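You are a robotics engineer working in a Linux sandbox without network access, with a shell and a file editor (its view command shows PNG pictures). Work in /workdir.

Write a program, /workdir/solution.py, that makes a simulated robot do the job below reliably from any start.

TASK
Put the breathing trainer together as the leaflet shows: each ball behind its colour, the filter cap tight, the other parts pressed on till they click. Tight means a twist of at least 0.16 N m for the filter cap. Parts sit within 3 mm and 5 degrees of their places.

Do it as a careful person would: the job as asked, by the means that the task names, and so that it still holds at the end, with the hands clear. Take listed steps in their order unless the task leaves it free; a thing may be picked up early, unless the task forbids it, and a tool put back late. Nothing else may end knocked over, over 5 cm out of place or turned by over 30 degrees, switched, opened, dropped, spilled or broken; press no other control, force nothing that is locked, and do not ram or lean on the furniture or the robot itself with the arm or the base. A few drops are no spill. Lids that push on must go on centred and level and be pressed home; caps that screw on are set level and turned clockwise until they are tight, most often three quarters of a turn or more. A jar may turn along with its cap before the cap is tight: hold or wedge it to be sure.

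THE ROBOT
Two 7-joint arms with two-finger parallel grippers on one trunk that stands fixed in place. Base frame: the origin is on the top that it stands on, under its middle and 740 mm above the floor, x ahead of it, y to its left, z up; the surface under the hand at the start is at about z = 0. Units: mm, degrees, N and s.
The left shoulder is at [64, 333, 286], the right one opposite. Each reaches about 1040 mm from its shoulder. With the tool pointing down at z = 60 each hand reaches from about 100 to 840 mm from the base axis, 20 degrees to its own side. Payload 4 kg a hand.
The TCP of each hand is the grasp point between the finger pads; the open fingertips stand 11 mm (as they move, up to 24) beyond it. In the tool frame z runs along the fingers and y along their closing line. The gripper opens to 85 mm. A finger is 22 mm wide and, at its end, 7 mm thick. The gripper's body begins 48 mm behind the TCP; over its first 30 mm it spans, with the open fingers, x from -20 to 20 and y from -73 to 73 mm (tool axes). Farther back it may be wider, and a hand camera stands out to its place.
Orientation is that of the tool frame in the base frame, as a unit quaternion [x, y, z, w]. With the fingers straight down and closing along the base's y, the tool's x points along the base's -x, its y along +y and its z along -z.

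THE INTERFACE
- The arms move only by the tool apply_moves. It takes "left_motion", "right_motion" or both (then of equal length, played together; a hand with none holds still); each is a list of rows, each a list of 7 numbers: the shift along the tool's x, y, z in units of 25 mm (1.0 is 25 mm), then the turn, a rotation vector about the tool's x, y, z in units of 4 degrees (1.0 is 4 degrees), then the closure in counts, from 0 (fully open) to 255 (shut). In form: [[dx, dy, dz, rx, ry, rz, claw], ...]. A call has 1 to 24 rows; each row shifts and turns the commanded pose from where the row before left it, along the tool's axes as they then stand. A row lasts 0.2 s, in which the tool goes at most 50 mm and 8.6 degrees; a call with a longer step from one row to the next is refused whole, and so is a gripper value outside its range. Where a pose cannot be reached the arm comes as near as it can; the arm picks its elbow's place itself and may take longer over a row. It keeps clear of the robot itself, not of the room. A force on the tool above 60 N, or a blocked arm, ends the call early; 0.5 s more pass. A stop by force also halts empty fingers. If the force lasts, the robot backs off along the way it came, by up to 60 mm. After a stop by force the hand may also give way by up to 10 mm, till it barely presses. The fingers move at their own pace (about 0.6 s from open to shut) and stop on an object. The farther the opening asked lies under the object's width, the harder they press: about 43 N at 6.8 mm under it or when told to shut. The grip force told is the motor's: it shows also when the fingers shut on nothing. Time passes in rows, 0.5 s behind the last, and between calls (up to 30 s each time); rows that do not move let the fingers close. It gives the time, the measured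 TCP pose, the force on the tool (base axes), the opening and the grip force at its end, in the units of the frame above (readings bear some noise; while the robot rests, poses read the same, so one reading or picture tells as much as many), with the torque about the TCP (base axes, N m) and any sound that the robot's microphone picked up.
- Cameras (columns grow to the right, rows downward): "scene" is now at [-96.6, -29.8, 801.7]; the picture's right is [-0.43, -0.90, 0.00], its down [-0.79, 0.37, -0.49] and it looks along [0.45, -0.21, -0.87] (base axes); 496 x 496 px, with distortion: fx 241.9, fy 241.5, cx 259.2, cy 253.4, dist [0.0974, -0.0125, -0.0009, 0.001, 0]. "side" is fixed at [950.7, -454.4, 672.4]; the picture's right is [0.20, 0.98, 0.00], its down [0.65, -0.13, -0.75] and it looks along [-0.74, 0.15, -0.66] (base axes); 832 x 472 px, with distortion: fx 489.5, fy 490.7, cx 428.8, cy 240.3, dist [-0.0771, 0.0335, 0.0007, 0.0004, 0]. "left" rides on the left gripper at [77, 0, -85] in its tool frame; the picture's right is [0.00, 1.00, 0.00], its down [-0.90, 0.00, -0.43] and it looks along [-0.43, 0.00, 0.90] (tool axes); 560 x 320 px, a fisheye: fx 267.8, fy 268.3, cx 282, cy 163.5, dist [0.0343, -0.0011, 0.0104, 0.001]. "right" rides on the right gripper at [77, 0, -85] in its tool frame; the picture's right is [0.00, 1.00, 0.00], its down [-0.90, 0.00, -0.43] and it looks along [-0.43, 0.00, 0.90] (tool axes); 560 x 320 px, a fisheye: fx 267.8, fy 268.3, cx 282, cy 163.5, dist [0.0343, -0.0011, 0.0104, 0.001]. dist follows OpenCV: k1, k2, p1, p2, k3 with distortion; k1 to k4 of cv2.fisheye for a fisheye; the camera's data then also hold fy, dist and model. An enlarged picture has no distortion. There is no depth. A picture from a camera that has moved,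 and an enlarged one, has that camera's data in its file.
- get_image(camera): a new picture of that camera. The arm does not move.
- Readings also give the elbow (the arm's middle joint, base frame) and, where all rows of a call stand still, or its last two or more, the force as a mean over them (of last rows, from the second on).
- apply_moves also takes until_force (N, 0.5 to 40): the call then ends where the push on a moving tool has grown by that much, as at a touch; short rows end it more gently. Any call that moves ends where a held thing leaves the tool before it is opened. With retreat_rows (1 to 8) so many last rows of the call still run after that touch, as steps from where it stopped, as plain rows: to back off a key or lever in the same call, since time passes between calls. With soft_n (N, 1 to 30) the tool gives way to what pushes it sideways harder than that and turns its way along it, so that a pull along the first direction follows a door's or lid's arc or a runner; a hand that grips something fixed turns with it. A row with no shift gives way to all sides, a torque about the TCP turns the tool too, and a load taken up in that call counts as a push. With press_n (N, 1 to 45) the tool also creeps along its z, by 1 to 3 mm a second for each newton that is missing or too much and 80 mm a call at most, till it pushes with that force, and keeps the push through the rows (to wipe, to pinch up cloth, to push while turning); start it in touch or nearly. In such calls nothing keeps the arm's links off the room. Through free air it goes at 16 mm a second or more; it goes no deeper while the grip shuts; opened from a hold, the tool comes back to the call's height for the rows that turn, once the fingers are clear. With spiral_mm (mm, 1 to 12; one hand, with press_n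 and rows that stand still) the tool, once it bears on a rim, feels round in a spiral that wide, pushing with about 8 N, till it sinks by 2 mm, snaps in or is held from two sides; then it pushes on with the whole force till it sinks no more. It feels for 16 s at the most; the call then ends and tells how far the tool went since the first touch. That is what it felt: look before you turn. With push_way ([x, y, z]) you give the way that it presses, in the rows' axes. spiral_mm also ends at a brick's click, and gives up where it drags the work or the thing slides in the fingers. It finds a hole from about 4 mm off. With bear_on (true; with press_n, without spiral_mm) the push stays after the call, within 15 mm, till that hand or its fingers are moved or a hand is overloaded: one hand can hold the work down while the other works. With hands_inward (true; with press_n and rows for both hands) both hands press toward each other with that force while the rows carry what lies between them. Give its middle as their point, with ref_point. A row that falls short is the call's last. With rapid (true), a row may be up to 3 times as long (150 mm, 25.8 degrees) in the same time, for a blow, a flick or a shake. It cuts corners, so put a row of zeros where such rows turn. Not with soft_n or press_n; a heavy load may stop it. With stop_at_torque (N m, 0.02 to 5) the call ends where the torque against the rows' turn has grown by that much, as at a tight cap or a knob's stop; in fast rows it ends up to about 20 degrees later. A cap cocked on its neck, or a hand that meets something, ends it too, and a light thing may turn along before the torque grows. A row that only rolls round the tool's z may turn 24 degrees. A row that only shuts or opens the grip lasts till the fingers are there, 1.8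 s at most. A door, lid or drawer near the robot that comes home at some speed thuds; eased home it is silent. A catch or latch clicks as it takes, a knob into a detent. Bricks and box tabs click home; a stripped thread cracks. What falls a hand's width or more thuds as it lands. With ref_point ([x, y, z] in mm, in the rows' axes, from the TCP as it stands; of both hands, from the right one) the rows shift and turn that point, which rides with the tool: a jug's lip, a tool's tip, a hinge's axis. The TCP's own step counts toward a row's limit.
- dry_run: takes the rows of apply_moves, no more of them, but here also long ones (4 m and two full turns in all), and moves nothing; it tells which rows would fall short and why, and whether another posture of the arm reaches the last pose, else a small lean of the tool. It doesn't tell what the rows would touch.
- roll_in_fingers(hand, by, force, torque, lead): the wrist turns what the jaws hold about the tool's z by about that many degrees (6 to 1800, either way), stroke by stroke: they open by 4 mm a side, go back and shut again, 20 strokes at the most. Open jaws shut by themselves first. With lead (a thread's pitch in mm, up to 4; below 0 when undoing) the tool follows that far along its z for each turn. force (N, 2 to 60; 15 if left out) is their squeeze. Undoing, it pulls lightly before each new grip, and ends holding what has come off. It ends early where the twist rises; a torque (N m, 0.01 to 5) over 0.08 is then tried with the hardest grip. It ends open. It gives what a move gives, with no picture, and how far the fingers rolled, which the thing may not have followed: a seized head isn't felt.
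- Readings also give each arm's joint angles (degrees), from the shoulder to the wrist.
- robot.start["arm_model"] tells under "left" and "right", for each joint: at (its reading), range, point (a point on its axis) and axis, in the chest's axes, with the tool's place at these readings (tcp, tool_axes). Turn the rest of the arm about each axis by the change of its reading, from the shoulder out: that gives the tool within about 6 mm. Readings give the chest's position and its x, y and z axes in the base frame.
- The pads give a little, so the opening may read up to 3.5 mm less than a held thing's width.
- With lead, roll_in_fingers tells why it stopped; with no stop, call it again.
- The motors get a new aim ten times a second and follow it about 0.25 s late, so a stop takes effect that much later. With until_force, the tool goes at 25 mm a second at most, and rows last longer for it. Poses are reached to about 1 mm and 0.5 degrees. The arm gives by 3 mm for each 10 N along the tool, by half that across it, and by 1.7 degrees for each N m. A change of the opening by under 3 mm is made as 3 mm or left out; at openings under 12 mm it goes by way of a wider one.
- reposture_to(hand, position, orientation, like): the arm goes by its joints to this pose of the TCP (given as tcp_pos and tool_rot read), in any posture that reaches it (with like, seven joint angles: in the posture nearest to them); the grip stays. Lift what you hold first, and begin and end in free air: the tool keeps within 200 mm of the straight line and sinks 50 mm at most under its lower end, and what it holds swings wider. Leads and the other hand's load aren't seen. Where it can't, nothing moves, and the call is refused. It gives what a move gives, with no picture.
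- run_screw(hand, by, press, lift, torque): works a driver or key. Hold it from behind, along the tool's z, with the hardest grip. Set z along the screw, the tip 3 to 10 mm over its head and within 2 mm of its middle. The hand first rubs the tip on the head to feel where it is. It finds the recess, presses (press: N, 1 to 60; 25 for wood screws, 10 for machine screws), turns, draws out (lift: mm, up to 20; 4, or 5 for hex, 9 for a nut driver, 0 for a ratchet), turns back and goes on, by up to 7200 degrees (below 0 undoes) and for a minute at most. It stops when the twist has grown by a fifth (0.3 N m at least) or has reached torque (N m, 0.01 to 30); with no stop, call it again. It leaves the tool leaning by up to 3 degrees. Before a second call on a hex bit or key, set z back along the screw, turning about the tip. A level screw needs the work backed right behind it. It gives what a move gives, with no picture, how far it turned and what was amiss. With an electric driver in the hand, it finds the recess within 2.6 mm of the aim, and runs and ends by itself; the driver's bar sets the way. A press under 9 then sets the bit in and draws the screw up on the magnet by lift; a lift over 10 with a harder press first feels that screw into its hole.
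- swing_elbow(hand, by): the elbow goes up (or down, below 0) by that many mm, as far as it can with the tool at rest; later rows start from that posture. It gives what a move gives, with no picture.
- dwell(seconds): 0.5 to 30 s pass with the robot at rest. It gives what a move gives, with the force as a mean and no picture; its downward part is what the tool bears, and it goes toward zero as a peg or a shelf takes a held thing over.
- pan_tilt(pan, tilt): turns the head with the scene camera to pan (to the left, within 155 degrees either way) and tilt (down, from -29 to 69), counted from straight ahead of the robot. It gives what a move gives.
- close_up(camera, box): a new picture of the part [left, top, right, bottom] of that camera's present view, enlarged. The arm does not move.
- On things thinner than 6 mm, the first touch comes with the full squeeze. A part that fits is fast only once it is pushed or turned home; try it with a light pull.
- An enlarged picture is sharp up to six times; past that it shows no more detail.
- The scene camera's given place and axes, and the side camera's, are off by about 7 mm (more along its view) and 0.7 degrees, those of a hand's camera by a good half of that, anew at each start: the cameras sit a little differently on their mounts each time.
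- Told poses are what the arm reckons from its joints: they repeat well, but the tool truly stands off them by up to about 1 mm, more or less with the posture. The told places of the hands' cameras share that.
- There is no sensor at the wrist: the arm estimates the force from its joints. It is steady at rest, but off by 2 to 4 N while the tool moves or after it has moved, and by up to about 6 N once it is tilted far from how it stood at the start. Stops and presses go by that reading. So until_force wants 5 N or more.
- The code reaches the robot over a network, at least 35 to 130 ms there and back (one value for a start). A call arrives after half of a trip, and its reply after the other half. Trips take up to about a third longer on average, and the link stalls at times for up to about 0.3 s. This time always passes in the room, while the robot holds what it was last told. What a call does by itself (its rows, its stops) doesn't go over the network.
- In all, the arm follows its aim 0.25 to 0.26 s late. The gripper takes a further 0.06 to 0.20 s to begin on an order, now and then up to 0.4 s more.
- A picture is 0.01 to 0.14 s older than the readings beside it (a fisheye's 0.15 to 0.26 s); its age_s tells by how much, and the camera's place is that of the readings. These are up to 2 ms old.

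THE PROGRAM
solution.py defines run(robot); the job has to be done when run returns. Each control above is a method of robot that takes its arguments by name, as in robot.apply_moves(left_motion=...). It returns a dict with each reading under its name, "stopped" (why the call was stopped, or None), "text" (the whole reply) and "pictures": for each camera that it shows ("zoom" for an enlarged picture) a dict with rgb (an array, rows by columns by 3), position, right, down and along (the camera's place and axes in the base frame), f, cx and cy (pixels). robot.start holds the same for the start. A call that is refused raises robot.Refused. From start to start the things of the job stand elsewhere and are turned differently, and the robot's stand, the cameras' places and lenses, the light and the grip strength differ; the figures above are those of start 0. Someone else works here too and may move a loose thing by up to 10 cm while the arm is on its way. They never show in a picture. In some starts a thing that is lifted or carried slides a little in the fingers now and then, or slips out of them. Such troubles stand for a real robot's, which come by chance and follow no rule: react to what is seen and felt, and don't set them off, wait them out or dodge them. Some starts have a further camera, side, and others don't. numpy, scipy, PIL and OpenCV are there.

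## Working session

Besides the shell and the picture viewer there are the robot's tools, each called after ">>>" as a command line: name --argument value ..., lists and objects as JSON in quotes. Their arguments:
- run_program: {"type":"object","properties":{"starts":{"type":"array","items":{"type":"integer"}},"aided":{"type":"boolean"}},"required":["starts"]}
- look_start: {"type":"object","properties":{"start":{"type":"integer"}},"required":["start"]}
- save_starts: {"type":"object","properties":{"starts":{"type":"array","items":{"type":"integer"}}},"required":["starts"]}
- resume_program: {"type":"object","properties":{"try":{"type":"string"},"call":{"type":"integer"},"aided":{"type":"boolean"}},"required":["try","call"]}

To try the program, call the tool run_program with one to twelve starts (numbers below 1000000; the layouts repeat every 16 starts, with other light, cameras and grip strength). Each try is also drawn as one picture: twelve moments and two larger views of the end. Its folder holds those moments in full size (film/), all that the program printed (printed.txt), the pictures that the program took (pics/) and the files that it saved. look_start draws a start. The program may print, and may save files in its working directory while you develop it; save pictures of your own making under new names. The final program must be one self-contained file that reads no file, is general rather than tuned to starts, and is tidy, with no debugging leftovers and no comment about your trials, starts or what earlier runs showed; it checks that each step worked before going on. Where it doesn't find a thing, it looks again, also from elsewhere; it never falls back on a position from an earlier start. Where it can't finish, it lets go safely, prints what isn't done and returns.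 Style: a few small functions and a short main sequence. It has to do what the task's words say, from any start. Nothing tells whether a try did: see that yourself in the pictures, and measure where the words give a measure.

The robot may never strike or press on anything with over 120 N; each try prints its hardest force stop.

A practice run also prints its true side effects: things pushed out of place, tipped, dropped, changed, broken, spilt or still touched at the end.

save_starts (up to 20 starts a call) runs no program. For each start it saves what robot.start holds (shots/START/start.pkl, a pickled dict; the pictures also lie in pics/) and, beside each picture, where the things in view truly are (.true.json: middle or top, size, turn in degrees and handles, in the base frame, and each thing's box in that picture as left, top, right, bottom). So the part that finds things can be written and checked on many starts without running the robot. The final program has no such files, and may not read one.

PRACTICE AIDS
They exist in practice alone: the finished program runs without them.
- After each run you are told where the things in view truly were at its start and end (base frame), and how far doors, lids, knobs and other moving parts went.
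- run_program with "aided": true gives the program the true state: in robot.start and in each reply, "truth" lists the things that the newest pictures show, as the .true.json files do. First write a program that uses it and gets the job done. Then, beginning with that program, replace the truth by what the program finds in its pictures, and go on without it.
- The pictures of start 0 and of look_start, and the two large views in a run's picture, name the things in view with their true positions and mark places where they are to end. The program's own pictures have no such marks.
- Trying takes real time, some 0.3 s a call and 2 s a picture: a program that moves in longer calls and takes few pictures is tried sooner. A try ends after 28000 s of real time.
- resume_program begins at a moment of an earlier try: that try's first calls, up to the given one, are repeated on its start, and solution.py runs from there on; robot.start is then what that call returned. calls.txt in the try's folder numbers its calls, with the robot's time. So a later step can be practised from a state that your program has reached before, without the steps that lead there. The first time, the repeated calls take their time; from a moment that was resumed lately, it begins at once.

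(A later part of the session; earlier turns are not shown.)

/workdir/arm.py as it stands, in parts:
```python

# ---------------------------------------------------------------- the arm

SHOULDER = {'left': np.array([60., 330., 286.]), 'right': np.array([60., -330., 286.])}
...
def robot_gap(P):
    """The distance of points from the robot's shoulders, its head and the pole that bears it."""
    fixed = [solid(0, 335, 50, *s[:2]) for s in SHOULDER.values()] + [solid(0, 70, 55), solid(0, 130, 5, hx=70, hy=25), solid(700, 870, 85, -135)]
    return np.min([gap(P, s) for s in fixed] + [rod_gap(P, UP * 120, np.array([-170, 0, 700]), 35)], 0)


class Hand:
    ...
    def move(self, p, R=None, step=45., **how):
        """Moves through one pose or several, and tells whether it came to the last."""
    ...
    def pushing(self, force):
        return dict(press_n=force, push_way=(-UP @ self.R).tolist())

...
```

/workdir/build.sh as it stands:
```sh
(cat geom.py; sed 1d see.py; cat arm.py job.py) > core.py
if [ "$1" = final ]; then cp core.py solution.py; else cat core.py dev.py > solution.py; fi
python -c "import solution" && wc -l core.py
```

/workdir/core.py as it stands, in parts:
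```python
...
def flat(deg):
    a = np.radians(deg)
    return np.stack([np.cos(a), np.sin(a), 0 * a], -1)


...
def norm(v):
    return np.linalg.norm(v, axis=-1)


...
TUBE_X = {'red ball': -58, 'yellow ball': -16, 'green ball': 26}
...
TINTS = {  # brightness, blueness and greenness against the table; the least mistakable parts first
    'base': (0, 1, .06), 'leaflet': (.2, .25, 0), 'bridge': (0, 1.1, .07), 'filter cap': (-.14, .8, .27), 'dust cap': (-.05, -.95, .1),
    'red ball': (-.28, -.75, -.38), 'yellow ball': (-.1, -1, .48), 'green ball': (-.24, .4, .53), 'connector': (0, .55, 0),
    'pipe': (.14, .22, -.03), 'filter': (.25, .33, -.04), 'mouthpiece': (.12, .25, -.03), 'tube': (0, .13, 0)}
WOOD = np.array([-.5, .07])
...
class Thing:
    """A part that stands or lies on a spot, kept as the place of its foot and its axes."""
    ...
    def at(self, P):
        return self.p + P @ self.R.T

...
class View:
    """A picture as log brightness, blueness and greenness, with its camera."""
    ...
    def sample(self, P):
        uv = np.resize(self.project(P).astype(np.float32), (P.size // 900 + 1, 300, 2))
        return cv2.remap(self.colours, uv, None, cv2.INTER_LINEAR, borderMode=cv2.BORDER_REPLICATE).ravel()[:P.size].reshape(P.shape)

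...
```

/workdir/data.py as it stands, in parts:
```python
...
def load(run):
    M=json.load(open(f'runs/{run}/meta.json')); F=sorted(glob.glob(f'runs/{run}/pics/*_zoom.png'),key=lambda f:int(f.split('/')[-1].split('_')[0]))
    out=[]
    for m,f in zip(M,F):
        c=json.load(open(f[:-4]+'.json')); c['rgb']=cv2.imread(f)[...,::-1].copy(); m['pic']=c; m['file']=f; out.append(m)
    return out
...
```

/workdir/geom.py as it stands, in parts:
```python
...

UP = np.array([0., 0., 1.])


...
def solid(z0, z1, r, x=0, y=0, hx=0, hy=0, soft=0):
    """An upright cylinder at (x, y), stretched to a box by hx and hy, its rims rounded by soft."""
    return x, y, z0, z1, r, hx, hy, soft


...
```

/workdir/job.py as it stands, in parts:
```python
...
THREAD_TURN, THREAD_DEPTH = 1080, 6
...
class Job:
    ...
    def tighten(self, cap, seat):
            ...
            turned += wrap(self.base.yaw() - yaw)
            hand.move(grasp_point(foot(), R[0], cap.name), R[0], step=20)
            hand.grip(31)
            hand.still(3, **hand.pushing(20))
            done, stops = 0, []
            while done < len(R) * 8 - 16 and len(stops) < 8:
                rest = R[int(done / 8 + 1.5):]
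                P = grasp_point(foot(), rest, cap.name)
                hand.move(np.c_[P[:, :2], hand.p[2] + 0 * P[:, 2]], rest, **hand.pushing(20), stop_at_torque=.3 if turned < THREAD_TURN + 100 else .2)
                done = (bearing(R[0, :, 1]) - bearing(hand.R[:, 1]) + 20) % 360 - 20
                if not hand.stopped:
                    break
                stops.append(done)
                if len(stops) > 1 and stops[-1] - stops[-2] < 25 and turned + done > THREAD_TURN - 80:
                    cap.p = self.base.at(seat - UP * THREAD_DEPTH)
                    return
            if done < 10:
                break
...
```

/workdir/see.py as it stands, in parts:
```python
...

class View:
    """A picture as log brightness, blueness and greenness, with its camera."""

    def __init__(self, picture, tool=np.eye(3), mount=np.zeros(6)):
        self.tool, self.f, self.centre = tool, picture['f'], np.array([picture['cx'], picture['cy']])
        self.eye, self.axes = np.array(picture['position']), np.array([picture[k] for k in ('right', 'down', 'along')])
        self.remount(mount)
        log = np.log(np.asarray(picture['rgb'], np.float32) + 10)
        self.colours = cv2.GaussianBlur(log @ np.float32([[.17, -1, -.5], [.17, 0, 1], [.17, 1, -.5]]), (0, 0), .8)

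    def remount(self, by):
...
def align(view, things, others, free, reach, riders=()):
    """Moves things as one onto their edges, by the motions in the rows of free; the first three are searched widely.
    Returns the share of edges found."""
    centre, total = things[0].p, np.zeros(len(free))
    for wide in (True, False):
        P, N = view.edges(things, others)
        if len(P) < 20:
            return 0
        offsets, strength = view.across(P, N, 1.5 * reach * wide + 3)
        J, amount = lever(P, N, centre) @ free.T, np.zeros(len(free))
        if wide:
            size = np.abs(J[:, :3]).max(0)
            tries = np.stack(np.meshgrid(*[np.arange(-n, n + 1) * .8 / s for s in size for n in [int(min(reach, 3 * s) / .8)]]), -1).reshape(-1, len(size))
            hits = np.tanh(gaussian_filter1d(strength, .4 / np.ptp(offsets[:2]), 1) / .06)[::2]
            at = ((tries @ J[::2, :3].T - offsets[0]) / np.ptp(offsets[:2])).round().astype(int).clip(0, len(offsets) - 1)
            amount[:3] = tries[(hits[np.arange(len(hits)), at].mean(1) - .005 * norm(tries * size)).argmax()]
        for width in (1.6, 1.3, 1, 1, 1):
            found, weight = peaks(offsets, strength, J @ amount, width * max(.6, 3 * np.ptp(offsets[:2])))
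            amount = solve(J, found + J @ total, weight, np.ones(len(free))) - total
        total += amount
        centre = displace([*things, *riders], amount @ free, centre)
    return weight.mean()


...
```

```bash
cd /workdir && python - <<'E'
import json,glob
from core import *
from PIL import Image
seen={}
for d in sorted(glob.glob('runs/0[23]*_start*')):
    s=int(d.split('start')[1])
    try: m=json.load(open(d+'/meta.json'))
    except Exception: continue
    f=sorted(glob.glob(d+'/pics/*zoom.png'))
    ks=[k for k,e in enumerate(m) if e['tag']=='start' and e['p']]
    if len(f)!=len(m) or len(ks)<5 or not m[0]['truth']: continue
    i=ks[2]
    pic=json.load(open(f[i][:-3]+'json')); pic['rgb']=np.array(Image.open(f[i]).convert('RGB'))
    v=View(pic,np.array(m[i]['R']),np.array(m[i]['mount']))
    t=[t for t in m[i]['truth'] if t['name']=='trainer base'][0]
    b=Thing('base',np.r_[t['centre'][:2],0],t['yaw'])
    cols=[v.sample(b.at(np.array([[x,-1,20.3]])+3*flat(np.arange(0,360,60.)))).mean(0) for x in TUBE_X.values()]
    seen.setdefault(s%16,set()).add(''.join(min(TUBE_X,key=lambda n:norm(c[1:]-WOOD-TINTS[n][1:]))[0] for c in cols))
print(sorted(seen.items()))
E
python -m pyflakes core.py 2>/dev/null | head; awk 'length>150' core.py | wc -l; awk '{ if (length>m) m=length } END {print m}' core.py
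```

```text
[(0, {'ryg'}), (1, {'ryg'}), (2, {'ggg', 'ryg'}), (3, {'ryg'}), (4, {'ryg'}), (5, {'ryg'}), (6, {'ryg'}), (7, {'ryg'}), (8, {'ryg'}), (9, {'ryg'}), (10, {'ryg'}), (11, {'ggg', 'ryg'}), (12, {'ryg'}), (13, {'ryg'}), (14, {'ryg'}), (15, {'rgg', 'ryg'})]
1
155
```

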